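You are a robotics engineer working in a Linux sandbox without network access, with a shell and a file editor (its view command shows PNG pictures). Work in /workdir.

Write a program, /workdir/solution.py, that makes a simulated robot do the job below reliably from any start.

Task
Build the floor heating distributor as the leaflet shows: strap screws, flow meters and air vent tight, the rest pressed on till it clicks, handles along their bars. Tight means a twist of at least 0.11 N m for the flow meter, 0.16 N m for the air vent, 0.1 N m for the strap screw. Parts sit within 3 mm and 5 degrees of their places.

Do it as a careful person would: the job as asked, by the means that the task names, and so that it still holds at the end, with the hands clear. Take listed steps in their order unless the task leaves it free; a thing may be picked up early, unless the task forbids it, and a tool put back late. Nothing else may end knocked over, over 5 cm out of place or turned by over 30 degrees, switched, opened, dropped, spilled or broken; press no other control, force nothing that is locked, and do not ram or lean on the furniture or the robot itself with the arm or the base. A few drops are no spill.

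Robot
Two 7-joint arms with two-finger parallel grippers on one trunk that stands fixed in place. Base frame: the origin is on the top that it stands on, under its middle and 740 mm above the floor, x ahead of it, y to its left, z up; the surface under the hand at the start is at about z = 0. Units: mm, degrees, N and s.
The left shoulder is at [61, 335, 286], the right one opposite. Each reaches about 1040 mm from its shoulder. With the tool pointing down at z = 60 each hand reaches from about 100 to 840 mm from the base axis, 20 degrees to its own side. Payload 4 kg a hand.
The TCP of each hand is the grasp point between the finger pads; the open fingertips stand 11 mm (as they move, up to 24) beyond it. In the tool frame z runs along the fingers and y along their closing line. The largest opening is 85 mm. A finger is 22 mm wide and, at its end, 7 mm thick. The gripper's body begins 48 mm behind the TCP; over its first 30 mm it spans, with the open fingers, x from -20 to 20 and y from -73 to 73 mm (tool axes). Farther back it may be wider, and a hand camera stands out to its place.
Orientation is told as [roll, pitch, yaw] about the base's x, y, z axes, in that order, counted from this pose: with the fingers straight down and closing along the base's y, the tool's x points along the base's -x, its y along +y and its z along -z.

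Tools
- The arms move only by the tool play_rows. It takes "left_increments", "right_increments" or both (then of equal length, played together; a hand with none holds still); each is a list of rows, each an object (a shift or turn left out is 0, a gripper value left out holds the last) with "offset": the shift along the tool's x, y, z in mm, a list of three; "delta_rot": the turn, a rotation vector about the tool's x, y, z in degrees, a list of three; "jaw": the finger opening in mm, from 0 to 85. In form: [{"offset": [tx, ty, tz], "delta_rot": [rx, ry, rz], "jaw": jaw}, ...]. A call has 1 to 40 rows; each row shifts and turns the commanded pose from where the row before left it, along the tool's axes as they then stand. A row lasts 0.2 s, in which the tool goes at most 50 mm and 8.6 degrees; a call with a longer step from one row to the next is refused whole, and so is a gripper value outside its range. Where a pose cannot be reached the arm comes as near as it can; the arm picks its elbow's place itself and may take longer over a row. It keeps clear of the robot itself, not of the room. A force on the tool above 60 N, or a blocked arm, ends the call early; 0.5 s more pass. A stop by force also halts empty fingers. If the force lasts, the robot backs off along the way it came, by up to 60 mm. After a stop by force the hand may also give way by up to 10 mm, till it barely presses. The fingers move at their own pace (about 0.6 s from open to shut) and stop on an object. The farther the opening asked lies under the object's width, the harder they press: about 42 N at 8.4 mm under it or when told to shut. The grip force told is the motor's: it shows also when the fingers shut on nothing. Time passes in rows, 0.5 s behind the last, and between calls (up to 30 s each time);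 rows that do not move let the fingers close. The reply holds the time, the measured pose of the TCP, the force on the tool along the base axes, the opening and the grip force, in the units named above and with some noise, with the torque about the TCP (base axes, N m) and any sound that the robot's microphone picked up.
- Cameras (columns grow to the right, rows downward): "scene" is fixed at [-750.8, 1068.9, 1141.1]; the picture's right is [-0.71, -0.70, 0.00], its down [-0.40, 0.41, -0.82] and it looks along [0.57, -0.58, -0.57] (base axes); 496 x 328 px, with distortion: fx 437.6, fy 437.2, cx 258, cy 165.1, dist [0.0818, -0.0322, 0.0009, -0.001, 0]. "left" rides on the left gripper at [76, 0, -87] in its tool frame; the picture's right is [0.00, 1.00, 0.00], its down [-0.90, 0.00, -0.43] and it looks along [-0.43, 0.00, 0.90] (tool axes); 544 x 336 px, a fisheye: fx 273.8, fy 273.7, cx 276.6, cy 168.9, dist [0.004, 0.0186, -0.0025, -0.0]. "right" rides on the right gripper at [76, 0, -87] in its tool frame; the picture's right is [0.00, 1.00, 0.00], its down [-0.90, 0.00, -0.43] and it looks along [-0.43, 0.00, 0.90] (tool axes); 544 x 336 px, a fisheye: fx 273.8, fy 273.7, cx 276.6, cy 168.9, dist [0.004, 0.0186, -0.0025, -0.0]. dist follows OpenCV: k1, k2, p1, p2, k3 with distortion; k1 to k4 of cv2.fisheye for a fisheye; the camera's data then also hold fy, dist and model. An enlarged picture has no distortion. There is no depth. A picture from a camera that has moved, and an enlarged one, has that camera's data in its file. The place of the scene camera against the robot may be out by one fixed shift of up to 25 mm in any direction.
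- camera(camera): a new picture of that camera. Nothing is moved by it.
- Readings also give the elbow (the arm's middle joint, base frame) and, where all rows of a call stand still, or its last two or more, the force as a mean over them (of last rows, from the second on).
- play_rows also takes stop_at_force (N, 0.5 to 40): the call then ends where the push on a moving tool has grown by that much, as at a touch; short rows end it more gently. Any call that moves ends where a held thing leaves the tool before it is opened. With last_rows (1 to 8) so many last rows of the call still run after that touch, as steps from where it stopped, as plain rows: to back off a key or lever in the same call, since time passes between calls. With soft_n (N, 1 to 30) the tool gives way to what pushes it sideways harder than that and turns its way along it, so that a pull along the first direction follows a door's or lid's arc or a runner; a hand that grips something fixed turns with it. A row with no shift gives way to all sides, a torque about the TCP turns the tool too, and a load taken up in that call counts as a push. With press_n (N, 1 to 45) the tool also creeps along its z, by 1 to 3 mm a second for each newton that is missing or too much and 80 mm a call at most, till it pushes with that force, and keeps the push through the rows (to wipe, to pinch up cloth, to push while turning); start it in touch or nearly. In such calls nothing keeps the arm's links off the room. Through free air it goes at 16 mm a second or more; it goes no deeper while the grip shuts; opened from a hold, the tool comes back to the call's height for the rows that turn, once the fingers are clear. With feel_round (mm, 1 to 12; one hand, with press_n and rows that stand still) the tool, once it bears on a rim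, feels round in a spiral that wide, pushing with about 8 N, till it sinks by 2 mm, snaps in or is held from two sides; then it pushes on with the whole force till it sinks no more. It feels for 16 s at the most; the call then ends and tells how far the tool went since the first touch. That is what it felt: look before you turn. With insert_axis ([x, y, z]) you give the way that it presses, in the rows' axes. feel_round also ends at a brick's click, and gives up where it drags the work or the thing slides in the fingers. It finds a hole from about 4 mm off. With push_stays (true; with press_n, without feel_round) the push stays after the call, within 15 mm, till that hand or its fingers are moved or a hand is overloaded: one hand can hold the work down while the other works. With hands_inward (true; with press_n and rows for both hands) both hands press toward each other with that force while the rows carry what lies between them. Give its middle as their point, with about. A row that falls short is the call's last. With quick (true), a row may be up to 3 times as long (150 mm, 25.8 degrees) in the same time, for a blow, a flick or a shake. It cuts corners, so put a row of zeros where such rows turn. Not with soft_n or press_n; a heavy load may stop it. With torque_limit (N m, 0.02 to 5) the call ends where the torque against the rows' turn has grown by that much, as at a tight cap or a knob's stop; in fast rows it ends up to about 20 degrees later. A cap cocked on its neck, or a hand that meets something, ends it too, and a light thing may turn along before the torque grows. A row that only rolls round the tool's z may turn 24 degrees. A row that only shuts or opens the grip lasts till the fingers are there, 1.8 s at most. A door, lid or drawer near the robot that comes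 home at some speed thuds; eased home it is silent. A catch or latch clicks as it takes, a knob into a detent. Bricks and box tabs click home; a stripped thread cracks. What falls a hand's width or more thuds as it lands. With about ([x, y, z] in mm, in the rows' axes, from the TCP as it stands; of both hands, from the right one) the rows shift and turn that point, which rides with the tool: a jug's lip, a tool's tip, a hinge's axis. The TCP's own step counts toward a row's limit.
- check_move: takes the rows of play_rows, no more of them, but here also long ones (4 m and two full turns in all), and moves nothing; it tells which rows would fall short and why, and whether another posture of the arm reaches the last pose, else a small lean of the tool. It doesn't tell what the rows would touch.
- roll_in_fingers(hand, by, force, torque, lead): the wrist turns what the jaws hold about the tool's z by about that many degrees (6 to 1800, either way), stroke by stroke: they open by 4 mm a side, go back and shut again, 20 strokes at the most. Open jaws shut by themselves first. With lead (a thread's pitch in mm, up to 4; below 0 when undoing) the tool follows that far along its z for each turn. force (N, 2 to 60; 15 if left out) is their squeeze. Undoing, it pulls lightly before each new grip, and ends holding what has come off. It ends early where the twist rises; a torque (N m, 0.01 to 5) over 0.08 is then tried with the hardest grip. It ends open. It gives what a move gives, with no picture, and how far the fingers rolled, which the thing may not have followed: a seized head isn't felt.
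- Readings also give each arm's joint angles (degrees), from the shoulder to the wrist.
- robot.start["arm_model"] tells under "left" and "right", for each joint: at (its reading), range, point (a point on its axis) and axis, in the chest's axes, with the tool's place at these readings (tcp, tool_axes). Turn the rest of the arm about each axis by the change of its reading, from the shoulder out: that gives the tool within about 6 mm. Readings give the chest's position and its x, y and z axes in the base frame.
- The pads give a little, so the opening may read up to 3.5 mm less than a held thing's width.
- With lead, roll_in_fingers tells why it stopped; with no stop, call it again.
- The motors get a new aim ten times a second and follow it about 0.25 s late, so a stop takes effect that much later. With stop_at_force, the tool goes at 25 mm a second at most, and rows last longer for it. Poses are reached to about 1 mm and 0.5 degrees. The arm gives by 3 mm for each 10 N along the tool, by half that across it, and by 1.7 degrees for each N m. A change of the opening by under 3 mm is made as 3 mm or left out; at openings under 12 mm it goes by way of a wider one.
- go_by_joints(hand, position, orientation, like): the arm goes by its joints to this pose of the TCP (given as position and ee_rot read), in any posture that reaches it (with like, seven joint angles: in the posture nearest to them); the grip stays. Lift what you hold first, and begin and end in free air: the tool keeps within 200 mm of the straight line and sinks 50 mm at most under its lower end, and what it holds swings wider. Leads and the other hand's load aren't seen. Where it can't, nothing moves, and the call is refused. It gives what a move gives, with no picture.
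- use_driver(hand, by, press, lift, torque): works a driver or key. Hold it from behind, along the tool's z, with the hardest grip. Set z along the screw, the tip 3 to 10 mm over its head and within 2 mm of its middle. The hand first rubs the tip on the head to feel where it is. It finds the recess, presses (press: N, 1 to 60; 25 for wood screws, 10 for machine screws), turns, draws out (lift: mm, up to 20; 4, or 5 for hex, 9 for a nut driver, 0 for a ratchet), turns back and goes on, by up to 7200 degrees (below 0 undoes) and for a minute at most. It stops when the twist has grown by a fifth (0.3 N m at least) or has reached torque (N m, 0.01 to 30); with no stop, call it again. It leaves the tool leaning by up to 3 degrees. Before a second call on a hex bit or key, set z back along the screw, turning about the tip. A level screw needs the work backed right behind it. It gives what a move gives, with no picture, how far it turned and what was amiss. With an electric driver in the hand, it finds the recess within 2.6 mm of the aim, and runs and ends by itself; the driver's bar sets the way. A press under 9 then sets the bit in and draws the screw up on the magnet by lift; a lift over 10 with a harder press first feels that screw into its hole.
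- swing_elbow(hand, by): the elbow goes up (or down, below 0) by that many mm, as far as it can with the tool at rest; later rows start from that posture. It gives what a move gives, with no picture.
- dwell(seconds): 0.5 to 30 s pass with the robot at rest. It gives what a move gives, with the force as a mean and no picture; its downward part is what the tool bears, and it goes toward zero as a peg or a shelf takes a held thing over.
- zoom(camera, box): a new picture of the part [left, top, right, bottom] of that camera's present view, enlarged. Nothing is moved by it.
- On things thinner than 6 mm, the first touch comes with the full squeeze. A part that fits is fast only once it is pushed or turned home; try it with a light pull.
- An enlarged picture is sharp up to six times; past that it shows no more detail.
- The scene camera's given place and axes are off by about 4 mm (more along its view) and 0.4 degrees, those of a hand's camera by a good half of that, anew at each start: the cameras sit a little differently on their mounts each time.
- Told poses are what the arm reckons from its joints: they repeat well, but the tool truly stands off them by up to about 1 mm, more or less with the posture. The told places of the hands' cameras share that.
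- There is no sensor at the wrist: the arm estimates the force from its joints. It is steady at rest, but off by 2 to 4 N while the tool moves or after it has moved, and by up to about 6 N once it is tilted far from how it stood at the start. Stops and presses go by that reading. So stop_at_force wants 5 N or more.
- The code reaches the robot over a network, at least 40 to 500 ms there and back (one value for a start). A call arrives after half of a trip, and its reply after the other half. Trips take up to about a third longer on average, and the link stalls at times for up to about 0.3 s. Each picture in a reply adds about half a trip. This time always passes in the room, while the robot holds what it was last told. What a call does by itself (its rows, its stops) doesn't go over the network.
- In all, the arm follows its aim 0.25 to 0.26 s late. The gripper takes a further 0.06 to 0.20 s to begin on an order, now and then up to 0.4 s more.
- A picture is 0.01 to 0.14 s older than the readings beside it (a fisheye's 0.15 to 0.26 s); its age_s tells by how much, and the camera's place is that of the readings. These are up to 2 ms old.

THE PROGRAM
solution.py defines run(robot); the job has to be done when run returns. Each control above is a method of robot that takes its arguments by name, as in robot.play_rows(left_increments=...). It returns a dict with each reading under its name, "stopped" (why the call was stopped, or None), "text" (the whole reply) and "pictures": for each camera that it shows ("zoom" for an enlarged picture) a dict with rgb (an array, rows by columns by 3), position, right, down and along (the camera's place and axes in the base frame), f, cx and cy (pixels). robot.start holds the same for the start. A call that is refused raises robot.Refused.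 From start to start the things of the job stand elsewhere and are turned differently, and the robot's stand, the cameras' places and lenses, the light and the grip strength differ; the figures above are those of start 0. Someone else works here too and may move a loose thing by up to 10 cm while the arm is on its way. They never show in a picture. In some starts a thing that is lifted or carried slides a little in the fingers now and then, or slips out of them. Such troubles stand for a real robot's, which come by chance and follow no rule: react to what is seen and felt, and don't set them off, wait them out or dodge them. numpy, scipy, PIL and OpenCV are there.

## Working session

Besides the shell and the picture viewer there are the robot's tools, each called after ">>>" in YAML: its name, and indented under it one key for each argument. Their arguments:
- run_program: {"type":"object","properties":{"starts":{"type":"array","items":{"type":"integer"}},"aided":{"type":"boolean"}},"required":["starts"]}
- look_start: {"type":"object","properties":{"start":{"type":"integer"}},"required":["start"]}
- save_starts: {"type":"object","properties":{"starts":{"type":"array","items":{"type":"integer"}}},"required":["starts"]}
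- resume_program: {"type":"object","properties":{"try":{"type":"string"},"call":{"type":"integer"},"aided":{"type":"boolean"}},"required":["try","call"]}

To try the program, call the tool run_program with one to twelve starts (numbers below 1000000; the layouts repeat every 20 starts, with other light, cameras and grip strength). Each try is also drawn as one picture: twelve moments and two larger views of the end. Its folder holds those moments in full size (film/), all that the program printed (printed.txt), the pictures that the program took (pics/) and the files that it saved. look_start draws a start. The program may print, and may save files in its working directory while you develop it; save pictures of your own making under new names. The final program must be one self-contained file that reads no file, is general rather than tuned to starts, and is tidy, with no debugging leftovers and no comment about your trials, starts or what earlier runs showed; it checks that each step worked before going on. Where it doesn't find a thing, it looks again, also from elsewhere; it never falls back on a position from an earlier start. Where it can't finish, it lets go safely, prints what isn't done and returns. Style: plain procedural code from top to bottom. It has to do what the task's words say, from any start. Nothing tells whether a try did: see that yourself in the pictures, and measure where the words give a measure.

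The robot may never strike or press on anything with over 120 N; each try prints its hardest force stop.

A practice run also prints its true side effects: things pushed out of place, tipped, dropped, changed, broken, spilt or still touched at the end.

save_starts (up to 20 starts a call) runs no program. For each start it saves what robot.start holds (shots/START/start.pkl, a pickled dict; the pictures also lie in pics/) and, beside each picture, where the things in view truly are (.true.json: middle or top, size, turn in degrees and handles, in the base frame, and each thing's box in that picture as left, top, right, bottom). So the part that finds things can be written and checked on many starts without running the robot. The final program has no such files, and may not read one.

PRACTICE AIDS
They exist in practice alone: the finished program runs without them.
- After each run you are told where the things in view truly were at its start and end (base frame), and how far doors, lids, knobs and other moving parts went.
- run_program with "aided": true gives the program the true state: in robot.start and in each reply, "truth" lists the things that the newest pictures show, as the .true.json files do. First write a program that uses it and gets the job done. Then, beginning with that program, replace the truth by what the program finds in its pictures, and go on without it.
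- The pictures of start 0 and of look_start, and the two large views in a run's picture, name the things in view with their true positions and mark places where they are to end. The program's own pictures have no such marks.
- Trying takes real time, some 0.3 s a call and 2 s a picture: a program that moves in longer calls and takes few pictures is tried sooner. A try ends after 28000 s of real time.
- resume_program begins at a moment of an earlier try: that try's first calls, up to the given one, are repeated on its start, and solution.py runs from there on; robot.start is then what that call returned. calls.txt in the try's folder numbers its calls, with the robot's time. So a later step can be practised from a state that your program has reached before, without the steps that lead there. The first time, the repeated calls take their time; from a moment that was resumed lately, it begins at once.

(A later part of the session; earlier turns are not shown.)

View /workdir/tmp/m.png

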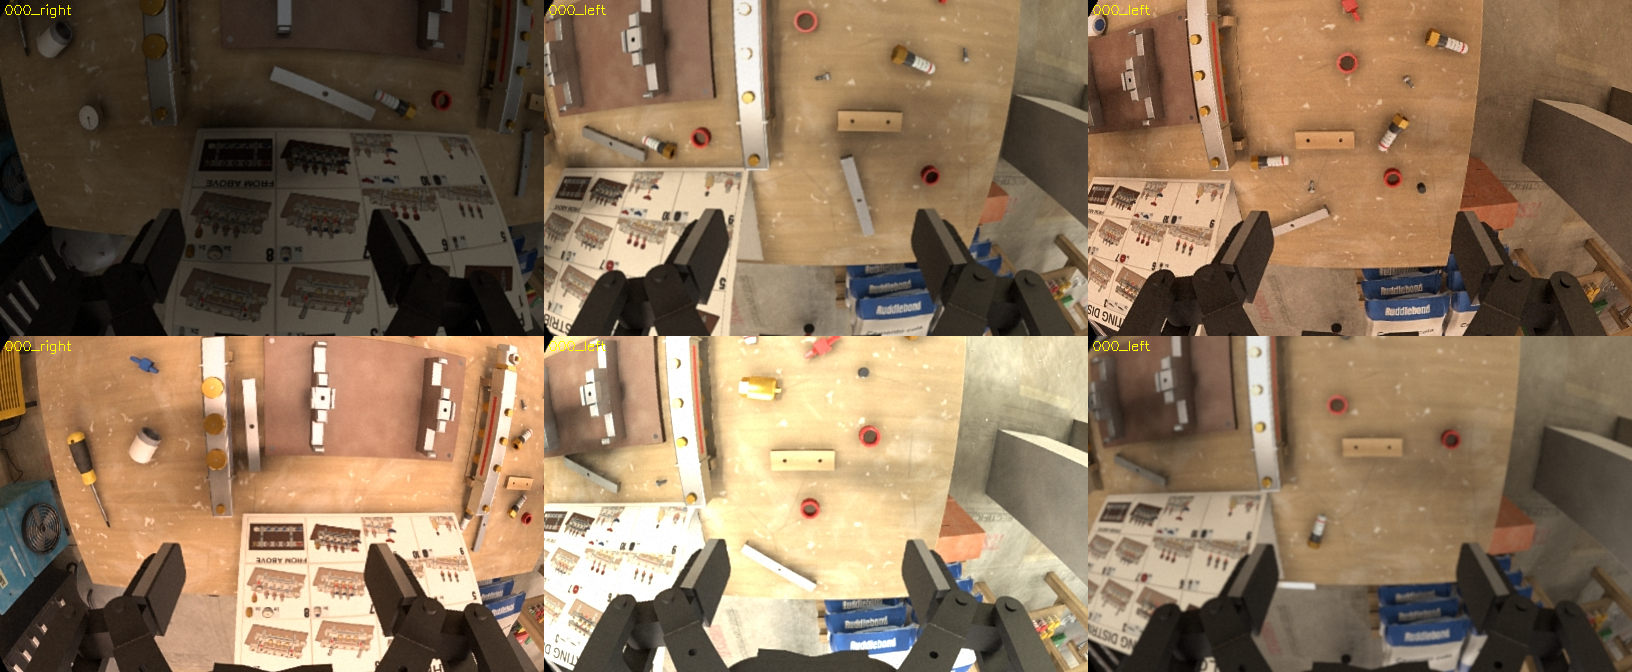

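```bash
cd /workdir; cat src/z_run.py src/h_handle.py
```

```text
# ---------------------------------------------------------------- the job

def loose_parts(*kinds):
    return [thing for thing in standing() if thing['kind'] in (kinds or COUNTS) and not thing.get('seat')]


def distance(a, b):
    """The gap between two things."""
    a, b = (apply(thing['pose'], SKINS[thing['kind']][::4]) for thing in (a, b))
    return cKDTree(a).query(b)[0].min()


def in_the_way(part, seat):
    """A loose part that lies where this one is to go, or that could not be taken any more once it is there."""
    fitted = {'kind': seat['kind'], 'pose': place_of(seat)}
    widely = [{**fitted, 'pose': shift(x, y) @ fitted['pose']} for x in (-3, 3) for y in (-3, 3)]
    for other in loose_parts():
        rest_of = [thing for thing in standing(but=other) if thing is not part]
        apart = distance(other, fitted)
        if other is not part and (apart < 15 or apart < 90 and not plan_pick(other, None, rest_of + widely)):
            if plan_pick(other, None, standing(but=other)):
                return other
    return None


def choose(seat):
    """The part to pick up next: one for the seat, or one that has to be moved aside first."""
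    kind = seat['kind']
    while STATE['lost']:
        search(*STATE['lost'].pop())
    if not loose_parts(kind):
        search(kind)
    parts = sorted(loose_parts(kind), key=lambda part: np.linalg.norm(middle_of(part) - place_of(seat)[:3, 3]))
    for part in parts:
        if plan_pick(part, None, standing(but=part)):
            return in_the_way(part, seat) or part
    neighbours = sorted(loose_parts(), key=lambda other: distance(other, parts[0]))[1:]
    return next((other for other in neighbours if distance(other, parts[0]) < 60
                 and plan_pick(other, None, standing(but=other))), parts[0])


def make_fast(seat):
    """Screws or presses home the part that has been set on a seat; one that will not go counts as loose again."""
    hand = use(seat['hand'])
    if np.linalg.norm((tool_of(hand) - seat['tool'])[:3, 3]) > 25:
        come_over(hand, seat['tool'])
    proud = (screw_home if seat['kind'] in TIGHT else press_home)(hand, seat)
    gone = proud < (-2 if seat['kind'] == 'screw' else -3.5)
    seat['done'] = not gone and proud < 1.6
    if not seat['done']:
        part = seat.pop('part')
        part['seat'] = None
        if gone:
            forget(part)
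        raise Trouble(f'the {seat["kind"]} is not home')


def advance(seat):
    """Does the next thing that brings a part nearer to being home on this seat."""
    hand = next((hand for hand in HANDS if STATE['held'][hand]), None)
    part = STATE['held'].get(hand)
    if seat.get('part'):
        make_fast(seat)
    elif part is None:
        part = choose(seat)
        pick(part, seat if part['kind'] == seat['kind'] else None)
    elif part['kind'] != seat['kind'] or part['rough'] or part['troubles'] > 2:
        put_aside(hand)
    elif (spin := plan_seating(hand, part, seat)) is not None:
        set_on(hand, seat, spin)
    elif (plan := plan_handover(hand, part, seat)):
        hand_over(hand, plan)
    else:
        put_aside(hand)


def install(seat):
    """Fits one part, starting over from where things stand after each trouble."""
    STATE['troubles'] = 0
    for _ in range(90):
        try:
            advance(seat)
        except Trouble as trouble:
            print(f'{trouble}; trying again')
            log('trouble', trouble, quiet=True)  #dev
            STATE['troubles'] += 6 if 'was found' in str(trouble) else 1
            if STATE['troubles'] > 24:
                raise
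            recover()
        if seat.get('done'):
            seat.pop('maps', None)
            log('done', seat['kind'], quiet=True)  #dev
            return
    raise Trouble(f'the {seat["kind"]} could not be brought to its seat')


def finish():
    """Lays down whatever is still held, and takes the hands away."""
    for step in [recover] + [functools.partial(action, hand) for action in (put_down_if_held, park) for hand in HANDS]:
        try:
            step()
        except Trouble as trouble:
            print(trouble)


def put_down_if_held(hand):
    if STATE['held'][hand]:
        put_aside(hand)


def run(robot):
    seats = []
    try:
        wake(robot)
        seats = leaflet_seats(survey())
        for seat in seats:
            install(seat)
    except Trouble as trouble:
        print(f'stopping, since {trouble}')
    finish()
    left = [seat['kind'] for seat in seats if not seat.get('done') or seat['slack']] if seats else ['everything']
    print('not done: ' + ', '.join(left) if left else 'the distributor is built')
    log('end')  #dev


# ---------------------------------------------------------------- picking up, handing over and putting down

def holder(part):
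    return next((hand for hand in HANDS if STATE['held'][hand] is part), None)


def held_pose(hand):
    """Brings the pose of what a hand holds up to date."""
    part = STATE['held'][hand]
    part['pose'] = tool_of(hand) @ part['grasp']
    return part['pose']


def frame_size(part):
    return min(LENGTHS[part['kind']] * 1.15 + 50, 380)


def come_over(hand, low):
    """Travels to a pose straight above a low one, in a posture that can go down to it."""
    way = way_out(airspace(), low, load_skin(hand))
    posture = descent(hand, way)
    if posture is None:
        raise Trouble(f'the {hand} hand cannot reach there')
    travel(hand, way[-1], posture)
    for pose in way[-2:0:-1]:
        move(hand, pose, 10)


def feel_way(hand, goal, force=6, gentle=14):
    """Goes straight to a pose, slowly at the end, and stops at a touch; returns how far it stayed off."""
    way = STATE['aim'][hand][:3, 3] - goal[:3, 3]
    poses, near = [goal], STATE['aim'][hand]
    if np.linalg.norm(way) > gentle:
        near = shift(*unit(way) * gentle) @ goal
        poses = between(STATE['aim'][hand], near, 5) + between(near, goal, 2.01) + poses
    else:
        poses = between(near, goal, 2.01) + poses
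    play(hand, poses, stop_at_force=force)
    return (tool_of(hand)[:3, 3] - goal[:3, 3]) @ unit(way)


def grips(hand, width):
    return max(width - 4.5, 1.5) < opening_of(hand) < width + 3.5


def take(hand, part, width, rough=False):
    """Shuts the fingers on a part that lies between them."""
    set_jaws(hand, 0)
    width = min(opening_of(hand), width) if rough else width
    log('  grip', hand, opening_of(hand), 'of', width, quiet=True)  #dev
    if not grips(hand, width):
        opened = opening_of(hand)
        set_jaws(hand, max(opened, width) + 12)
        raise Trouble(f'the fingers shut to {opened:.0f} mm on the {part["kind"]}')
    STATE['held'] = {other: part if other == hand else None for other in HANDS}
    part.update(grasp=inverse(tool_of(hand)) @ part['pose'], width=width, rough=rough, troubles=0)


def let_go(hand, more=10):
    part = STATE['held'][hand]
    held_pose(hand)
    set_jaws(hand, part['width'] + more)
    STATE['held'][hand] = None


def inspect(hand, part):
    """Close views of a loose part, to which it is fitted: one, or two from other sides once there has been trouble."""
    size, turns = frame_size(part), TURNS + 70 * STATE['troubles']
    set_jaws(hand, 85)
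    sides = [((0, 15, -15, 30), turns), ((30, -30, 15, -15), turns + 100)][:1 + bool(STATE['troubles'])]
    views = [view for side in sides if (view := look_at(hand, middle_of(part), size, 170 + 0.6 * size, *side))]
    if views and measure(part, views) < 0.38:
        forget(part)
        raise Trouble(f'the {part["kind"]} is not where it was')
    return views


def hover(hand, part, pinch):
    """Brings the open fingers close over a part, and returns a view of it from there."""
    set_jaws(hand, pinch['opening'])
    come_over(hand, pinch['tool'])
    above = max(12 - gap(widened(height_map([part]), 30), apply(pinch['tool'], load_skin(hand))), 20)
    low = shift(z=above) @ pinch['tool']
    if tool_of(hand)[2, 3] > low[2, 3] + 25 and feel_way(hand, low, 8, 0) > 5:
        raise Trouble(f'something is in the way to the {part["kind"]}')
    rest(hand, 1)
    return snap(hand, middle_of(part), frame_size(part))


def like_pinch(part, plan):
    """The pinch that stands for a planned one after the part has been measured anew."""
    options = [option for option in pinch_options(part, standing(but=part)) if option['number'] == plan['number']]
    pinch = min(options, key=lambda option: miss(option['tool'], plan['tool']) + option['cost'] / 10, default=None)
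    if pinch is None or miss(pinch['tool'], plan['tool']) > 12:
        part['tried'].pop()
        raise Trouble(f'the {part["kind"]} lies otherwise than thought')
    return pinch


def feel_height(hand, part, pinch, views):
    """Touches a long part with the shut fingers, since pictures tell its height poorly."""
    tool = shift(z=-gap(height_map([part]), apply(pinch['tool'], gripper_skin(0)))) @ pinch['tool']
    clear = shift(z=max(tool_of(hand)[2, 3] - tool[2, 3], 14)) @ tool
    move(hand, clear, jaw=0)
    higher = feel_way(hand, shift(z=-13) @ tool, 5, 22) - 13
    move(hand, clear)
    log('  height', part['kind'], round(higher, 1), quiet=True)  #dev
    if part['kind'] == 'strap' and part['pose'][2, 2] > 0.9 and -12 < higher < -8.5 and middle_of(part)[2] < 14:
        part['pose'] = settled({**part, 'pose': part['pose'] @ shift(z=14.9) @ turn(Y, 180)})
    if higher < -8.5:
        raise Trouble(f'the {part["kind"]} was not felt')
    part['pose'] = shift(z=higher) @ part['pose']
    if abs(higher) > 1.5:
        views = [behind(view, standing(but=part)) for view in views]
        part['pose'] = fit(views, SHAPES[part['kind']], part['pose'], (0, 1, 5), (4, 2, 1))[0]


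def pick(part, seat):
    """Looks closely at a loose part and picks it up."""
    if len(part.setdefault('tried', [])) > 4:
        forget(part)
        raise Trouble(f'the {part["kind"]} could not be taken')
    plan = plan_pick(part, seat, standing(but=part))
    views = inspect(use(plan['hand'] if plan else nearer_hand(middle_of(part))), part)
    plan = plan_pick(part, seat, standing(but=part))
    if plan is None:
        raise Trouble(f'there is no room to take the {part["kind"]}')
    hand = use(plan['hand'])
    log('pick', part['kind'], hand, middle_of(part).round(), 'cost %.1f' % plan['cost'], 'tilt %.0f' % angle_between(plan['tool'][:3, 2], -Z), plan['leads on'], plan['number'])  #dev
    part['tried'].append((hand, plan['tool']))
    views.append(hover(hand, part, plan))
    if measure(part, views) < 0.33:
        raise Trouble(f'the {part["kind"]} has moved')
    pinch = like_pinch(part, plan)
    if LENGTHS[part['kind']] > 100 and pinch['direct'] or part['kind'] == 'strap' and part['pose'][2, 2] > 0.9:
        feel_height(hand, part, pinch, views)
        pinch = like_pinch(part, plan)
    move(hand, shift(z=tool_of(hand)[2, 3] - pinch['tool'][2, 3]) @ pinch['tool'], jaw=pinch['opening'], within=1)
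    if (left := feel_way(hand, pinch['tool'], 8)) > 2:
        raise Trouble(f'the fingers met something {left:.0f} mm over the {part["kind"]}')
    part['up'] = part['pose'][2, :3].copy()
    take(hand, part, pinch['width'], pinch['rough'])
    part['grasp'] = centred(pinch['centred'], part['grasp'])
    if 'bar' in part['kind'] and part['width'] < pinch['width'] - 4:
        part['grasp'] = squared(part['grasp'])
    lift(hand)
    part['tried'].pop()


def lift(hand):
    """Lifts a part that has just been pinched, and sets it down again unless it is held well."""
    part, low = STATE['held'][hand], STATE['aim'][hand]
    lay, stopped = part['pose'], play(hand, between(low, shift(z=20) @ low, 4))['stopped']
    stopped = inject(hand) or stopped  #dev
    if not stopped and (grips(hand, part['width']) if part['rough'] else check_hold(hand)):
        return
    if still_holds(hand):
        feel_way(hand, low, 5)
        let_go(hand)
    STATE['held'][hand], part['pose'] = None, lay
    raise Trouble(f'the {part["kind"]} has slipped')


def still_holds(hand):
    """Whether anything is left between the fingers when they shut again."""
    rest(hand, 4, jaw=0)
    return opening_of(hand) > max(0.2 * STATE['held'][hand]['width'], 1.5)


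def centred(planned, found):
    """The fingers bring a part to their middle and in line; along the pads it stays as it was found."""
    return shift(*(found - planned)[:3, 3] * [1, 0, 1]) @ planned


def squared(grasp):
    """A bar that is pinched by two edges turns till its faces lie on the pads."""
    across = grasp[1, :3]
    return grasp @ tipped(max((Y, -Y, Z, -Z), key=lambda face: face @ across), across)


def see_hold(hand, camera):
    """A picture of what a hand holds, taken by either hand's camera."""
    part = STATE['held'][hand]
    held_pose(hand)
    return between_fingers(snap(camera, middle_of(part), frame_size(part)))


def shows_enough(view, part):
    """Whether the fingers leave enough of a part in sight to measure it."""
    return len(edge_search(view, SHAPES[part['kind']], part['pose'], 1, 400)['points']) > 70


def check_hold(hand):
    """Measures how a hand holds its part; returns whether it is seen to be held much as it was."""
    part = STATE['held'][hand]
    rest(hand, 1)
    if not grips(hand, part['width']):
        return False
    view, shape, tool = see_hold(hand, hand), SHAPES[part['kind']], tool_of(hand)
    keep_case('h', [view], part, hand=hand)  #dev
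    if not shows_enough(view, part):
        return True
    seen, edges = fit([view], shape, part['pose'], (0, 1, 2, 4), (4, 2, 1), tool, spread=(2, 3))
    motion = [seen @ inverse(part['pose'])]
    moved = np.abs(edge_slopes(view, edge_search(view, shape, part['pose'], 1, 100), motion)).max(initial=0)
    log('  hold', part['kind'], 'moved %.1f edges %.2f' % (moved, edges), 'w', opening_of(hand), change_of(part, seen, tool), off_truth(part)); draw('h_' + part['kind'], view, [part])  #dev
    if moved > 2.5 or edges < (0.3 if 'bar' in part['kind'] else 0.45):
        return remeasure_hold(hand, view)
    part['grasp'] = inverse(tool) @ fit([view], shape, part['pose'], (0, 1, 2), (2, 1), spread=(1.5, 3))[0]
    return True


def measure_hold(hand, views):
    """Finds how a part lies between the pads from views by both cameras; returns whether it is still held well."""
    part, tool = STATE['held'][hand], tool_of(hand)
    keep_case('s', views, part, hand=hand)  #dev
    views = [view for view in views if shows_enough(view, part)] or views
    views = [{**view, 'slack': 0.6 if view['hand'] == hand else 1.3} for view in views]
    free = range(5) if part['kind'] == 'screw' and part['width'] > 8 else (0, 1, 2, 4)
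    pinch = shift(z=fingertip(part['width']) - 7)
    slides = ((0, 0, 0), (6, 0, 0), (-6, 0, 0), (0, 0, 12), (0, 0, -12), (0, 6, 0), (0, -6, 0), (0, 14, 0), (0, 24, 0))
    guesses = [tool @ twisted(pinch, [x, 0, z, 0, tilt, 0]) @ part['grasp'] for x, z, tilt in slides]
    fits = [fit(views, SHAPES[part['kind']], guess, free, (5, 3, 2, 1), tool, spread=(2, 6)) for guess in guesses]
    pose, edges = max(fits, key=lambda fitted: fitted[1] + 0.04 * (fitted is fits[0]))
    log('  both', part['kind'], change_of(part, pose, tool), round(edges, 2), round(fits[0][1], 2), len(views), off_truth({**part, 'pose': pose})); [draw('s_' + part['kind'], v, [{**part, 'pose': pose}]) for v in views]  #dev
    slid = miss(inverse(pose) @ tool @ pinch, inverse(part['grasp']) @ pinch)
    if edges > 0.28:
        part.update(pose=pose, grasp=inverse(tool) @ pose)
    return edges > 0.28 and slid < 8 and grips(hand, part['width'])


def remeasure_hold(hand, view):
    """Measures a hold with the other hand's camera as a second eye."""
    part = STATE['held'][hand]
    side = look_at(OTHER[hand], middle_of(part), frame_size(part) + 20, 280, (55, -55, 40, -40), TURNS[:5])
    well = measure_hold(hand, [view] + ([between_fingers(side)] if side else []))
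    park(OTHER[hand])
    return well


def give_up_hold(part):
    """A part that has slid is laid down, to be taken anew."""
    part['rough'] = True
    raise Trouble(f'the {part["kind"]} has slid in the fingers')


def hand_over(giver, plan):
    """Passes a part to the other hand, which takes it along its axis."""
    taker, part, hold = OTHER[giver], STATE['held'][giver], plan['hold']
    tool, giver_posture, taker_posture = plan['meeting']
    log('handover', part['kind'], tool[:3, 3].round())  #dev
    park(taker)
    travel(giver, tool, giver_posture)
    set_jaws(taker, plan['width'] + 12)
    travel(taker, held_pose(giver) @ hold @ shift(z=-130), taker_posture)
    move(taker, part['pose'] @ hold @ shift(z=-42))
    rest(taker, 1)
    views = [see_hold(giver, camera) for camera in (giver, taker)]
    if not (measure_hold(giver, views) and grippers_clear(part['width'], plan['width'], part['grasp'] @ hold)):
        give_up_hold(part)
    part['pose'] = fit(views[1:], SHAPES[part['kind']], part['pose'], (0, 1, 2), (2.5, 1.5), spread=(1, 1))[0]
    move(taker, part['pose'] @ hold @ shift(z=-42), within=1)
    if feel_way(taker, part['pose'] @ hold, 7, 8) > 2:
        raise Trouble(f'the {taker} hand met something at the handover')
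    giver_width = part['width']
    take(taker, part, plan['width'])
    part.update(grasp=centred(inverse(hold), part['grasp']), up=Z)
    set_jaws(giver, giver_width + 12)
    move(giver, STATE['aim'][giver] @ shift(z=-50), 25, jaw=giver_width + 12)
    set_jaws(giver, 85)
    well = measure_hold(taker, [see_hold(taker, camera) for camera in HANDS])
    move(giver, STATE['aim'][giver] @ shift(z=-80), 25)
    park(giver)
    if not well:
        give_up_hold(part)


def put_aside(hand):
    """Lays what a hand holds on a free spot."""
    tool = plan_spot(use(hand), STATE['held'][hand])
    log('aside', STATE['held'][hand]['kind'], tool[:3, 3].round())  #dev
    come_over(hand, tool)
    feel_way(hand, shift(z=-0.5) @ tool, 5)
    part = STATE['held'][hand]
    let_go(hand)
    part['pose'] = settled(part)
    back_out(hand, airspace())


def recover():
    """After a trouble: notes what has been lost, and gets the hands up and apart."""
    for hand in HANDS:
        part = STATE['held'][hand]
        if part and still_holds(hand):
            part['troubles'] += 1
            if not grips(hand, part['width']):
                part.update(width=opening_of(hand), rough=True)
        elif part:
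            held_pose(hand)
            STATE['held'][hand] = None
            forget(part)
    if ball_gap(*(skeleton(hand, joints_of(hand)) for hand in HANDS)) < 30:
        for hand in HANDS:
            if not STATE['held'][hand]:
                move(hand, STATE['aim'][hand] @ shift(z=-130), 25)
    for hand in HANDS:
        back_out(hand, airspace())
```

```bash
cd /workdir; cat src/i_fit.py; cat ed.py
```

```text
# ---------------------------------------------------------------- fitting a part

# How far above its final place a part comes to rest before it is pressed or screwed home, and from how far above
# that it cannot miss its seat any more.
SEATING = {'flow bar': (0, 4), 'return bar': (0, 4), 'strap': (0, 1.1), 'screw': (6.2, 2.7), 'flow meter': (5.8, 1.8),
           'lock ring': (2, 2), 'actuator': (1.2, 2), 'thermometer': (5.6, 1.8), 'air vent': (5.6, 1.8), 'cap': (1.8, 2.5),
           'red handle': (1.5, 3.5), 'blue handle': (1.5, 3.5)}
# The twist that counts as tight, and how high above the part's foot the fingertips work when it is home.
TIGHT = {'screw': (0.1, 17.6), 'flow meter': (0.11, 33), 'air vent': (0.16, 30)}
UNLATCHED = ('flow bar', 'return bar', 'strap')


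def leaflet_seats(plate):
    """The leaflet's steps in their order: each part's kind, the seat of what carries it, and its pose on that."""
    def seats(kind, hosts, poses):
        return [{'kind': kind, 'host': host, 'local': pose} for host in hosts for pose in poses]

    base = [{'part': plate}]
    flow = seats('flow bar', base, [shift(52, 0, 59.5) @ turn(Z, -90)])
    back = seats('return bar', base, [shift(-52, 0, 59.5) @ turn(Z, -90)])
    straps = seats('strap', base, [shift(0, y, 64.9) @ turn(Z, 90) for y in (-92, 92)])
    meters = seats('flow meter', flow, [shift(x, 0, 16.3) for x in (-50, 0, 50)])
    vent = seats('air vent', flow, [shift(128, 0, 16.1)])
    bars = sorted(flow + back, key=lambda seat: min(
        [abs(middle_of(bar)[1] - plate['pose'][1, 3]) for bar in things_of(seat['kind'])], default=999))
    return (bars + straps + seats('screw', straps, [shift(z=-1.4)]) + meters + seats('lock ring', meters, [shift(z=12.5)])
            + seats('actuator', back, [shift(x, 0, 16.1) for x in (-50, 0, 50)])
            + seats('thermometer', back, [shift(128, 0, 15.3)]) + vent + seats('cap', vent, [shift(z=47)])
            + seats('blue handle', back, [shift(-142, 0, 25)]) + seats('red handle', flow, [shift(-142, 0, 25)]))


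def press(hand, force, aside=np.zeros(3), **options):
    """Pushes straight down for a while, shifting aside or feeling round if told to; returns the tool's height."""
    shares = np.zeros(4) if options else np.minimum(np.arange(1, 15) / 6, 1)
    reply = play(hand, [STATE['aim'][hand] @ shift(*aside * share) for share in shares], press_n=force,
                 insert_axis=(-tool_of(hand)[2, :3]).tolist(), **options)
    tool = tool_of(hand)
    for _ in range(5):
        STATE['aim'][hand] = shift(z=-0.3 * max(reply[hand + '_ft_force'][2] - 3, 0)) @ tool
        reply = play(hand, [tool] * 2)
        if reply[hand + '_ft_force'][2] < 8:
            break
    return tool[2, 3]


def look_at_seat(hand, seat):
    """From just above a seat, measures where the thing that carries it is."""
    host, part = seat['host']['part'], STATE['held'][hand]
    held_pose(hand)
    spots = [[x, 0, 0] for x in (-92, 92)] if 'bar' in part['kind'] else [[0, 0, 10]]
    views = [behind(snap(hand, apply(place_of(seat), spot), 190 if host['kind'] == 'plate' else 120),
                    standing(but=host) + [part]) for spot in spots]
    keep_case('t', views, host, hand=hand)  #dev
    pose, edges = fit(views, SHAPES[host['kind']], host['pose'], (0, 1), (2.5, 1.5, 1), count=1200)
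    log('  host', host['kind'], (pose - host['pose'])[:2, 3].round(1), round(edges, 2), quiet=True); draw('t_' + part['kind'], views[0], [part, {**host, 'pose': pose}])  #dev
    if edges > 0.25 and miss(pose, host['pose']) < 4:
        host['pose'] = pose


def hook_on(hand, place, side):
    """Hooks a strap's nearer leg over one bar and swings the other down; returns the pose that it is to end in."""
    grasp = STATE['held'][hand]['grasp']
    near = np.sign(apply(inverse(grasp), 20 * Z)[1])
    outward, toe = np.sign(side @ place[:3, 0]), shift(y=near * 69.7)

    def tool(out, along, up, tilt):
        return place @ shift(outward * out, near * along, up) @ toe @ turn(X, -near * tilt) @ inverse(grasp @ toe)

    move(hand, tool(1.6, 3.5, 16, 5), within=0.8)
    if feel_way(hand, tool(1.6, 3.5, 3, 5), 5) > 3:
        raise Trouble('the strap did not go onto its seat')
    play(hand, between(STATE['aim'][hand], tool(1.6, -5, 3, 5), 0.7), stop_at_force=11)
    along = near * apply(inverse(place) @ held_pose(hand), toe[:3, 3])[1] - 69.7
    log('  hook', round(along, 1), STATE['reading'][hand + '_ft_force'], (inverse(place) @ held_pose(hand) @ toe)[:3, 3].round(1))  #dev
    along = float(np.clip(along, -3.5, 1))
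    play(hand, [tool(0.9, along + 0.1, 3, tilt) for tilt in (5, 4, 3, 2)] + [tool(0.3, along + 0.3, 3, tilt) for tilt in (1, 0)])
    return tool(0.1, along + 0.7, 0, 0)


def peck(hand, goal, toward, engaged):
    """Lifts a screw a little and sets it down again, round about, till it drops into its thread."""
    for k in range(12):
        aside = shift(*(0.9 if k < 6 else 1.6) * turn(Z, heading(toward) + 60 * k + 30 * (k > 5))[:3, 0]) @ goal
        play(hand, [shift(z=tool_of(hand)[2, 3] + 1.5 - goal[2, 3]) @ aside] * 2)
        left = feel_way(hand, shift(z=-3) @ aside, 5) - 3
        log('  peck', k, round(heading(toward)), (tool_of(hand) - goal)[:3, 3].round(1), quiet=True)  #dev
        if left < engaged:
            break
    return left


def set_on(hand, seat, spin):
    """Lowers the held part onto its seat, feeling for it where need be; a push fit is pushed in at once."""
    part = STATE['held'][hand]
    kind, (proud, engaged) = part['kind'], SEATING[part['kind']]
    come_over(use(hand), shift(z=proud) @ place_of(seat) @ turn(Z, spin) @ inverse(part['grasp']))
    planned = part['grasp']
    if not check_hold(hand):
        give_up_hold(part)
    if miss(planned, part['grasp']) > 2.5 and plan_seating(hand, part, seat) != spin:
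        return
    look_at_seat(hand, seat)
    goal = shift(z=proud) @ place_of(seat) @ turn(Z, spin) @ inverse(part['grasp'])
    if kind == 'strap':
        goal = hook_on(hand, place_of(seat) @ turn(Z, spin), (place_of(seat) - seat['host']['part']['pose'])[:3, 3])
    else:
        above = 8 - gap(widened(height_map(standing()), 4), apply(goal, load_skin(hand)))
        move(hand, shift(z=max(above, 0)) @ goal, within=0.8)
    snaps = STATE['snaps']
    left = feel_way(hand, shift(z=-3) @ goal, 5, 18) - 3
    log('  down', kind, (tool_of(hand) - goal)[:3, 3].round(1))  #dev
    if left > engaged and kind == 'screw':
        left = peck(hand, goal, (place_of(seat['host']) - place_of(seat))[:3, 3], engaged)
    elif left > engaged:
        left = press(hand, 10 if kind in UNLATCHED else 7, feel_round=2 if kind == 'strap' else 4) - goal[2, 3]
        log('  felt', kind, (tool_of(hand) - goal)[:3, 3].round(1))  #dev
    if left > engaged and 'bar' in kind:
        left = press(hand, 10, aside=apply(inverse(tool_of(hand)), goal[:3, 3]) * Y) - goal[2, 3]
        log('  centred', kind, (tool_of(hand) - goal)[:3, 3].round(1))  #dev
    if left > engaged + 1.2 or not grips(hand, part['width']):
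        back_out(hand, airspace())
        if not (grips(hand, part['width']) and remeasure_hold(hand, see_hold(hand, hand))):
            give_up_hold(part)
        raise Trouble(f'the {kind} did not go onto its seat')
    if kind not in TIGHT and kind not in UNLATCHED:
        press(hand, 28)
        log('  pushed', kind, (tool_of(hand) - goal)[:3, 3].round(1))  #dev
    let_go(hand, 8)
    part.update(seat=seat, pose=place_of(seat) @ turn(Z, spin))
    seat.update(part=part, hand=hand, tool=goal, snaps=snaps)


def upright_tool(hand, seat):
    """The tool pointing down along the seat's axis, turned as it is, with its middle on the seat."""
    return frame(place_of(seat)[:3, 3], -place_of(seat)[:3, 2], tool_of(hand)[:3, 1])


def touch_top(hand, seat, force=0):
    """Feels the top of a seated part with the fingertips, and may press it; returns how far it stands proud."""
    part, tool = seat['part'], upright_tool(hand, seat)
    opening = 21 if part['kind'] == 'lock ring' else 0
    tool = shift(z=-gap(height_map([part]), apply(tool, gripper_skin(opening)))) @ tool
    clear = shift(z=SEATING[part['kind']][0] + 7) @ tool
    move(hand, shift(z=clear[2, 3] - tool_of(hand)[2, 3]) @ STATE['aim'][hand])
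    move(hand, clear, jaw=opening)
    set_jaws(hand, opening)
    proud = feel_way(hand, shift(z=-4) @ tool, 5, 20) - 4
    if force and proud > -3:
        proud = press(hand, force) - tool[2, 3]
    move(hand, clear)
    log('  top', part['kind'], round(proud, 1), 'force', force, 'snapped', STATE['snaps'] > seat['snaps'], quiet=True)  #dev
    return proud


def press_home(hand, seat):
    """Presses a part from above unless it has clicked already; returns how far it stands proud in the end."""
    for force in (36 * (seat['kind'] in UNLATCHED or STATE['snaps'] == seat['snaps']), 45, 45):
        proud = touch_top(hand, seat, force)
        seat['slack'] = seat['kind'] not in UNLATCHED and STATE['snaps'] == seat['snaps']
        if proud < -3.5 or proud < 1.4 and not seat['slack']:
            break
    return proud


def roll_tight(hand, seat, level):
    """Rolls a part with the tool at this level till the twist stops it twice running; returns whether it does."""
    stopped = False
    for _ in range(12):
        tool = upright_tool(hand, seat)
        move(hand, shift(z=level - tool[2, 3]) @ tool, within=0.4)
        z0 = tool_of(hand)[2, 3]  #dev
        reply = call('roll_in_fingers', hand=hand, by=200 if stopped else 720, force=30, lead=0.05,
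                     torque=1.5 * TIGHT[seat['kind']][0])
        log('  roll', round(z0 - level, 1), (tool_of(hand) - shift(z=level - tool[2, 3]) @ tool)[:3, 3].round(1), round(angle_between(tool_of(hand)[:3, 2], -Z), 1), opening_of(hand), quiet=True)  #dev
        STATE['aim'][hand] = tool_of(hand)
        again, stopped = stopped, 'torque asked for' in reply['text'] or 'too hard' in reply['text']
        if again and stopped and (abs(reply.get('fingers rolled', 0)) < 25 or 'too hard' in reply['text']):
            return True
        if 'nothing' in reply['text']:
            break
    return False


def screw_home(hand, seat):
    """Screws a part in with the fingers; returns how far it stands proud in the end."""
    kind, width = seat['kind'], PINCHES[seat['kind']][0][2]
    for attempt in range(4):
        tool = shift(z=TIGHT[kind][1] + fingertip(width)) @ upright_tool(hand, seat)
        set_jaws(hand, width + 8)
        move(hand, tool, 10, within=0.8)
        level = tool[2, 3]
        if kind == 'screw':
            level += feel_way(hand, shift(z=-4) @ tool, 5) - 4 + 0.7 - 0.2 * attempt
            log('  floor', round(level - tool[2, 3], 1), quiet=True)  #dev
        seat['slack'] = not roll_tight(hand, seat, level)
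        proud = touch_top(hand, seat)
        if proud < -2 or proud > 13 or proud < 1.6 and not seat['slack']:
            break
    return proud
def sub(f,a,b,n=1):
    f='/workdir/src/'+f.replace('.py','')+'.py'; s=open(f).read(); assert s.count(a)>=1,(f,a); assert n!=1 or s.count(a)==1,(f,a,s.count(a)); open(f,'w').write(s.replace(a,b))
def swap(f,name,new):
    """replace top-level def name(...) by new text"""
    import re
    f='/workdir/src/'+f.replace('.py','')+'.py'; s=open(f).read(); i=s.index('def '+name+'('); m=re.search(r'\n\n\n',s[i:]); j=i+m.start() if m else len(s.rstrip('\n'))
    open(f,'w').write(s[:i]+new.strip('\n')+s[j:])
```

```bash
cd /workdir; cat src/c_arm.py; sed -n 1,275p src/d_move.py
```

```text
# ---------------------------------------------------------------- the arms' kinematics

def arm_pose(hand, joints):
    """The tool's pose at these joint angles, and each joint's point and axis."""
    model = STATE['model'][hand]
    pose, points, axes = shift(*STATE['chest']), [], []
    for point, axis, angle in zip(model['point'], model['axis'], np.radians(joints - model['at'])):
        points.append(pose[:3, :3] @ point + pose[:3, 3])
        axes.append(pose[:3, :3] @ axis)
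        step = np.eye(4)
        step[:3, :3] = cv2.Rodrigues(axis * angle)[0]
        step[:3, 3] = point - step[:3, :3] @ point
        pose = pose @ step
    return pose @ model['tool'], np.array(points), np.array(axes)


def follow(hand, joints, goal, steps=3, weights=np.ones(7)):
    """The joint angles that reach the goal with the least change, or None."""
    for _ in range(steps):
        pose, points, axes = arm_pose(hand, joints)
        error = np.r_[(goal[:3, 3] - pose[:3, 3]) / 300, cv2.Rodrigues(goal[:3, :3] @ pose[:3, :3].T)[0].ravel()]
        if np.linalg.norm(error) < 0.002:
            return joints
        jacobian = np.r_[np.cross(axes, pose[:3, 3] - points).T / 300, axes.T] * weights
        change = weights * (jacobian.T @ np.linalg.solve(jacobian @ jacobian.T + 1e-3 * np.eye(6), error))
        joints = joints + np.degrees(change) * min(1, 0.6 / np.abs(change).max())
    return joints if np.linalg.norm(error) < 0.02 else None


def joint_room(hand, joints):
    """Degrees left to the nearest joint limit; the elbow needs least."""
    low, high = STATE['model'][hand]['range'].T
    return (np.minimum(joints - low, high - joints) * [1, 1, 1, 3, 1.5, 1.5, 0.7]).min()


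def wrist_reach(hand, tool):
    """The way from the shoulder to the wrist."""
    return apply(tool, [0, 0, -WRIST]) - STATE['chest'] - STATE['model'][hand]['point'][1]


def postures(hand, goal):
    """Elbow-up postures that reach the goal clear of the joint limits, the plainest first."""
    reach = wrist_reach(hand, goal)
    span = np.linalg.norm(reach)
    if not 255 < span < 722:
        return
    elbow = 180 - np.degrees(np.arccos((UPPER_ARM ** 2 + FOREARM ** 2 - span ** 2) / (2 * UPPER_ARM * FOREARM)))
    lean = angle_between(reach, Z) - np.degrees(np.arcsin(FOREARM * np.sin(np.radians(elbow)) / span))
    for swivel, (roll, bend) in itertools.product((0, 35, -35), ((0, 50), (0, -50), (90, 50), (-90, 50))):
        joints = np.array([-SIDE[hand] * heading(reach), lean, swivel, elbow, roll, bend, 0.0])
        pose, _, axes = arm_pose(hand, joints)
        joints[6] = rotvec(goal @ inverse(pose)) @ axes[6]
        joints = follow(hand, joints, goal, 25, np.array([1, 1, 0, 1, 1, 1, 1.0]))
        if joints is not None:
            joints = wrap(joints)
            if joint_room(hand, joints) > 10 and abs(joints[4]) < 125 and abs(joints[1]) < 95:
                yield joints


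def between(start, goal, step=40.0, turn_step=8.0):
    """Poses along the straight way from one pose to another."""
    tip = np.cross(start[:3, 2], goal[:3, 2])
    tip = unit(tip) * angle_between(start[:3, 2], goal[:3, 2])
    spin = rotvec(inverse(turn(tip, 1) @ start) @ goal)[2]
    way = goal[:3, 3] - start[:3, 3]
    count = int(max(np.linalg.norm(way) / step, np.hypot(np.linalg.norm(tip), spin) / turn_step)) + 1
    poses = []
    for share in np.arange(1, count + 1) / count:
        poses.append(turn(tip, share) @ start @ turn(Z, spin * share))
        poses[-1][:3, 3] = start[:3, 3] + way * share
    return poses


def rehearse(hand, joints, poses, room=6):
    """The joint angles along these poses, or None where a joint would come near its limit."""
    least, track = min(room, joint_room(hand, joints) - 1), []
    for pose in poses:
        joints = follow(hand, joints, pose, 6)
        if joints is None or joint_room(hand, joints) < least:
            return None
        track.append(joints)
    return track


# ---------------------------------------------------------------- what stands in the way

MAP_CORNER, MAP_SIZE = np.array([-450, -1050]), np.array([1500, 2100])
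ROBOT_FEET = [lathe([(0, 51), (55, 51)], 'black', 16), box((-170, 77), (-29, 29), (85, 103), 'black')] + [
    lathe([(0, 50), (340, 50)], 'white', 12, shift(60, y)) for y in (-330, 330)]
ROBOT_POST = piece([(x, y, z) for x, z in ((30, 0), (30, 110), (-300, 900), (-450, 0)) for y in (-26, 26)], 'black')


def height_map(things):
    """The height of the highest thing over each square millimetre of the table."""
    heights = np.zeros(MAP_SIZE, np.float32)
    for shape, pose in [(ROBOT_FEET + [ROBOT_POST], np.eye(4))] + [(SHAPES[t['kind']], t['pose']) for t in things]:
        for p in shape:
            corners, planes = apply(pose, p['corners']), p['planes'] @ inverse(pose)
            cells = np.clip((corners[:, :2] - MAP_CORNER).round().astype(np.int32), 0, MAP_SIZE - 1)
            low, high = cells.min(0), cells.max(0) + 1
            inside = cv2.fillConvexPoly(np.zeros(high - low, np.uint8), cv2.convexHull((cells - low)[:, ::-1].copy()), 1)
            x, y = np.ogrid[low[0]:high[0], low[1]:high[1]]
            top = np.full(inside.shape, corners[:, 2].max())
            for a, b, c, d in planes[planes[:, 2] > 0.3]:
                top = np.minimum(top, -(a * (x + MAP_CORNER[0]) + b * (y + MAP_CORNER[1]) + d) / c)
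            heights[x, y] = np.maximum(heights[x, y], top * inside)
    return heights


def widened(heights, margin):
    """The map with everything grown sideways by a margin."""
    return cv2.dilate(heights, np.ones((2 * margin + 1,) * 2, np.uint8))


def airspace():
    """The map that a travelling hand has to stay above."""
    return np.maximum(widened(height_map(standing()), 14) + 14, 42)


def gap(heights, points):
    """How far the lowest of the points is above the map."""
    cells = np.clip((points[:, :2] - MAP_CORNER).round().astype(int), 0, MAP_SIZE - 1)
    return (points[:, 2] - heights[cells[:, 0], cells[:, 1]]).min()


def standing(but=None):
    """All known things that are in no hand."""
    return [t for t in STATE['things'] if t is not but and not any(t is held for held in STATE['held'].values())]


def load_skin(hand):
    """Points on a gripper and on what it holds, in the tool's frame; what is held anyhow may hang lower."""
    held, points = STATE['held'][hand], gripper_skin(round(opening_of(hand)))
    if held is None:
        return points
    load = apply(held['grasp'], SKINS[held['kind']])
    return np.r_[points, load, load[::3] + [0, 0, 25 * held['rough']]]


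def skeleton(hand, joints):
    """Balls (x, y, z, radius) that fill an arm: ten in the upper arm, ten in the forearm, the rest in the hand."""
    pose, points, _ = arm_pose(hand, joints)
    hand_balls = np.r_[np.linspace([0, 0, -280, 50], [0, 0, -100, 50], 6),
                       [[0, 40, -65, 40], [0, -40, -65, 40], [0, 35, -10, 35], [0, -35, -10, 35], [65, 0, -125, 50]]]
    held = STATE['held'][hand]
    if held and LENGTHS[held['kind']] > 100:
        hand_balls = np.r_[hand_balls, [[*p, 15] for p in apply(held['grasp'], SKINS[held['kind']][::25])]]
    links = np.r_[np.linspace(points[1], points[3], 10), np.linspace(points[3], points[5], 10)]
    return np.r_[np.c_[links, np.full(20, 55.0)], np.c_[apply(pose, hand_balls[:, :3]), hand_balls[:, 3]]]


def ball_gap(a, b):
    return (np.linalg.norm(a[:, None, :3] - b[:, :3], axis=2) - a[:, None, 3] - b[:, 3]).min()


def arms_clear(hand, joints, other_balls, room=25):
    """Whether a hand is clear of its own upper arm, and the whole arm of the other one."""
    balls = skeleton(hand, joints)
    return ball_gap(balls[22:], balls[:8]) > room - 20 and ball_gap(balls, other_balls) > room


def free_posture(hand, joints, heights, points):
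    """Whether the hand is above the map and the arms are clear."""
    return (gap(heights, apply(arm_pose(hand, joints)[0], points)) > 0
            and arms_clear(hand, joints, skeleton(OTHER[hand], joints_of(OTHER[hand]))))


# ---------------------------------------------------------------- moving the arms

def call(control, **arguments):
    """Uses one of the robot's controls and keeps its readings."""
    try:
        reply = getattr(STATE['robot'], control)(**arguments)
    except STATE['robot'].Refused as refusal:
        raise Trouble(f'{control} was refused: {refusal}') from None
    STATE['reading'] = {**STATE['reading'], **reply}
    STATE['snaps'] += any('heard' in line and ('snap' in line or 'click' in line) for line in reply['text'].splitlines())
    log_call(control, arguments, reply)  #dev
    return reply


def tool_of(hand):
    pose = shift(*STATE['reading'][hand + '_position'])
    pose[:3, :3] = Rotation.from_euler('xyz', STATE['reading'][hand + '_ee_rot'], degrees=True).as_matrix()
    return pose @ DOWN


def joints_of(hand):
    return np.array(STATE['reading'][hand + '_joint angles'], float)


def opening_of(hand):
    return float(np.clip(STATE['reading'][hand + '_grip_width'], 0, 85))


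def miss(a, b):
    """How far apart two poses are, in mm or degrees, whichever is more."""
    return max(np.linalg.norm(a[:3, 3] - b[:3, 3]), np.linalg.norm(rotvec(inverse(a) @ b)))


def play(hand, poses, jaw=None, **options):
    """Runs rows through these poses; the reply is that of the last call."""
    for first in range(0, len(poses), 40):
        rows = []
        for pose in poses[first:first + 40]:
            step = inverse(STATE['aim'][hand]) @ pose
            rows.append({'offset': step[:3, 3].tolist(), 'delta_rot': rotvec(step).tolist()})
            rows[-1].update({} if jaw is None else {'jaw': float(np.clip(jaw, 0, 85))})
            STATE['aim'][hand] = pose
        reply = call('play_rows', **{hand + '_increments': rows}, **options)
        if reply['stopped']:
            STATE['aim'][hand] = tool_of(hand)
            break
    return reply


def rest(hand, rows=2, **options):
    return play(hand, [STATE['aim'][hand]] * rows, **options)


def set_jaws(hand, opening):
    """Opens or shuts the fingers; returns the opening that they reach."""
    play(hand, [STATE['aim'][hand]], opening)
    return opening_of(hand)


def mind_stop(hand, reply):
    """Raises a trouble if a call was stopped, unless only because an empty hand came off something."""
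    if reply['stopped'] and (STATE['held'][hand] or 'left the tool' not in reply['stopped']):
        raise Trouble(f'the {hand} hand was {reply["stopped"]}')


def move(hand, goal, step=40.0, jaw=None, within=3.0):
    """Goes straight to a pose in free air, and corrects what the tool misses it by."""
    for attempt in range(5):
        mind_stop(hand, play(hand, between(STATE['aim'][hand], goal, step) + [goal], jaw))
        if miss(tool_of(hand), goal) < (within if attempt < 2 else 3):
            return
        STATE['aim'][hand] = tool_of(hand)
    log('short', hand, (tool_of(hand) - goal)[:3, 3].round(1), miss(tool_of(hand), goal), joints_of(hand), STATE['reading'][hand + '_ft_force'])  #dev
    raise Trouble(f'the {hand} hand fell short')


def shifted(hand, joints, by):
    """The posture with the tool shifted so, or None."""
    pose = arm_pose(hand, joints)[0]
    track = rehearse(hand, joints, between(pose, shift(*by) @ pose))
    return track and track[-1]


def route(hand, last, heights, detours):
    """Postures between which the arm can go by its joints, clear of everything; None if there are none."""
    first, points = joints_of(hand), load_skin(hand)
    stops = [shifted(hand, end, by) for end in (first, last) for by in detours] + [next(postures(hand, HUB[hand]))]
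    stops = np.array([first, last] + [q for q in stops if q is not None and free_posture(hand, q, heights, points)])
    costs = np.abs(stops[:, None] - stops).max(2) + 25

    @functools.cache
    def free(a, b):
        track = np.linspace(stops[a], stops[b], int((costs[a, b] - 25) / 3) + 2)[1:]
        return all(free_posture(hand, joints, heights, points) for joints in track)

    while (before := dijkstra(costs, indices=0, return_predecessors=True)[1])[1] >= 0:
        way = [1]
        while way[0]:
            way.insert(0, before[way[0]])
        blocked = next((leg for leg in zip(way, way[1:]) if not free(*leg)), None)
        if blocked is None:
            return list(stops[way[1:]])
        costs[blocked] = np.inf
    return None


def travel(hand, goal, posture=None):
    """Takes the tool to a pose in free air, by the joints and round all that stands in the way."""
    heights = airspace()
    back_out(hand, heights)
    ends = list(itertools.islice(postures(hand, goal), 3)) if posture is None else [posture]
    way = next(filter(None, (route(hand, last, heights, detours) for detours in DETOURS for last in ends)), None)
    if way is None:
        raise Trouble(f'the {hand} hand has no free way')
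    for last in way:
        first = joints_of(hand)
        steps = np.linspace(first, last, int(np.abs(last - first).max() / 65) + 2)[1:]
        for joints in steps:
            swing(hand, goal if last is way[-1] and np.allclose(joints, last) else arm_pose(hand, joints)[0], joints)
    if miss(tool_of(hand), goal) > 3:
        move(hand, goal)


def swing(hand, goal, joints):
    """One short leg of a journey."""
    yaw = heading(-goal[:3, 0])
    leaning = turn(Z, -yaw) @ goal @ DOWN
    orientation = [heading([leaning[1, 1], -leaning[1, 2]]), heading([leaning[0, 0], -leaning[2, 0]]), yaw]
    try:
        reply = call('go_by_joints', hand=hand, position=goal[:3, 3].tolist(), orientation=orientation, like=joints.tolist())
    except Trouble:
        move(hand, goal)
        return
    STATE['aim'][hand] = tool_of(hand) if reply['stopped'] else goal
    mind_stop(hand, reply)


def way_out(heights, tool, points, spare=0):
    """From a low pose to one above the map: straight up, and then aside if something tall stands close by."""
    def headroom(over, aside):
        return max(20, 6 - gap(over, apply(aside @ tool, points))) + spare

    rise = headroom(heights, np.eye(4))
    if rise < 150 + spare:
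        return [tool, shift(z=rise) @ tool]
    asides = [shift(*reach * turn(Z, yaw)[:2, 0]) for reach in (25, 45) for yaw in range(0, 360, 30)]
    aside = min(asides, key=lambda a: headroom(heights, a) + np.linalg.norm(a[:2, 3]) / 2)
    rise = max(headroom(heights, aside), headroom(heights * (heights < 110), np.eye(4)))
    return [tool, shift(z=rise) @ tool, shift(z=rise) @ aside @ tool]


def back_out(hand, heights):
    """Takes the tool clear of the map, or of the low things on it where it is close beside a column."""
    if gap(heights, apply(tool_of(hand), load_skin(hand))) < 4:
        ways = [way_out(over, STATE['aim'][hand], load_skin(hand)) for over in (heights, heights * (heights < 160))]
        for pose in ways[int(miss(*ways[0][:2]) > 300)][1:]:
            move(hand, pose)


DETOURS = [[(0, 0, 70), (0, 0, 180)], list(itertools.product((-110, 0, 110), (-110, 0, 110), (25, 130)))]
HUB = {hand: shift(360, SIDE[hand] * 330, 360) @ turn(Z, 180) @ DOWN for hand in HANDS}
PARKED = {hand: shift(290, SIDE[hand] * 580, 330) @ turn(Z, 180 + SIDE[hand] * 47) @ DOWN for hand in HANDS}


@functools.cache
def parked_balls(hand):
    return skeleton(hand, next(postures(hand, PARKED[hand])))


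def park(hand):
    if miss(tool_of(hand), PARKED[hand]) > 10:
        travel(hand, PARKED[hand])


def wake(robot):
    """Reads the start, and brings both hands up and apart."""
    start = robot.start
    STATE.update(robot=robot, reading=start, chest=np.array(start['chest position']), model={}, aim={}, snaps=0,
                 held=dict.fromkeys(HANDS), mount={hand: np.eye(4) for hand in HANDS},
                 things=[{'kind': 'unseen', 'pose': np.eye(4)}], lost=[], misses=[], troubles=0)
    for hand in HANDS:
        model = {name: np.array(value, float) for name, value in start['arm_model'][hand].items()}
        model.update(axis=unit(model['axis']), tool=frame(model['tcp'], *model['tool_axes'][:0:-1]))
        STATE['model'][hand], STATE['aim'][hand] = model, tool_of(hand)
    for hand in sorted(HANDS, key=lambda h: -SIDE[h] * tool_of(h)[1, 3]):
        x, y, z = tool_of(hand)[:3, 3]
        move(hand, shift(380 - x, SIDE[hand] * max(0, 250 - SIDE[hand] * y), max(0, 330 - z)) @ tool_of(hand), jaw=85)
    for hand in HANDS:
        park(hand)
        parked_balls(hand)
```

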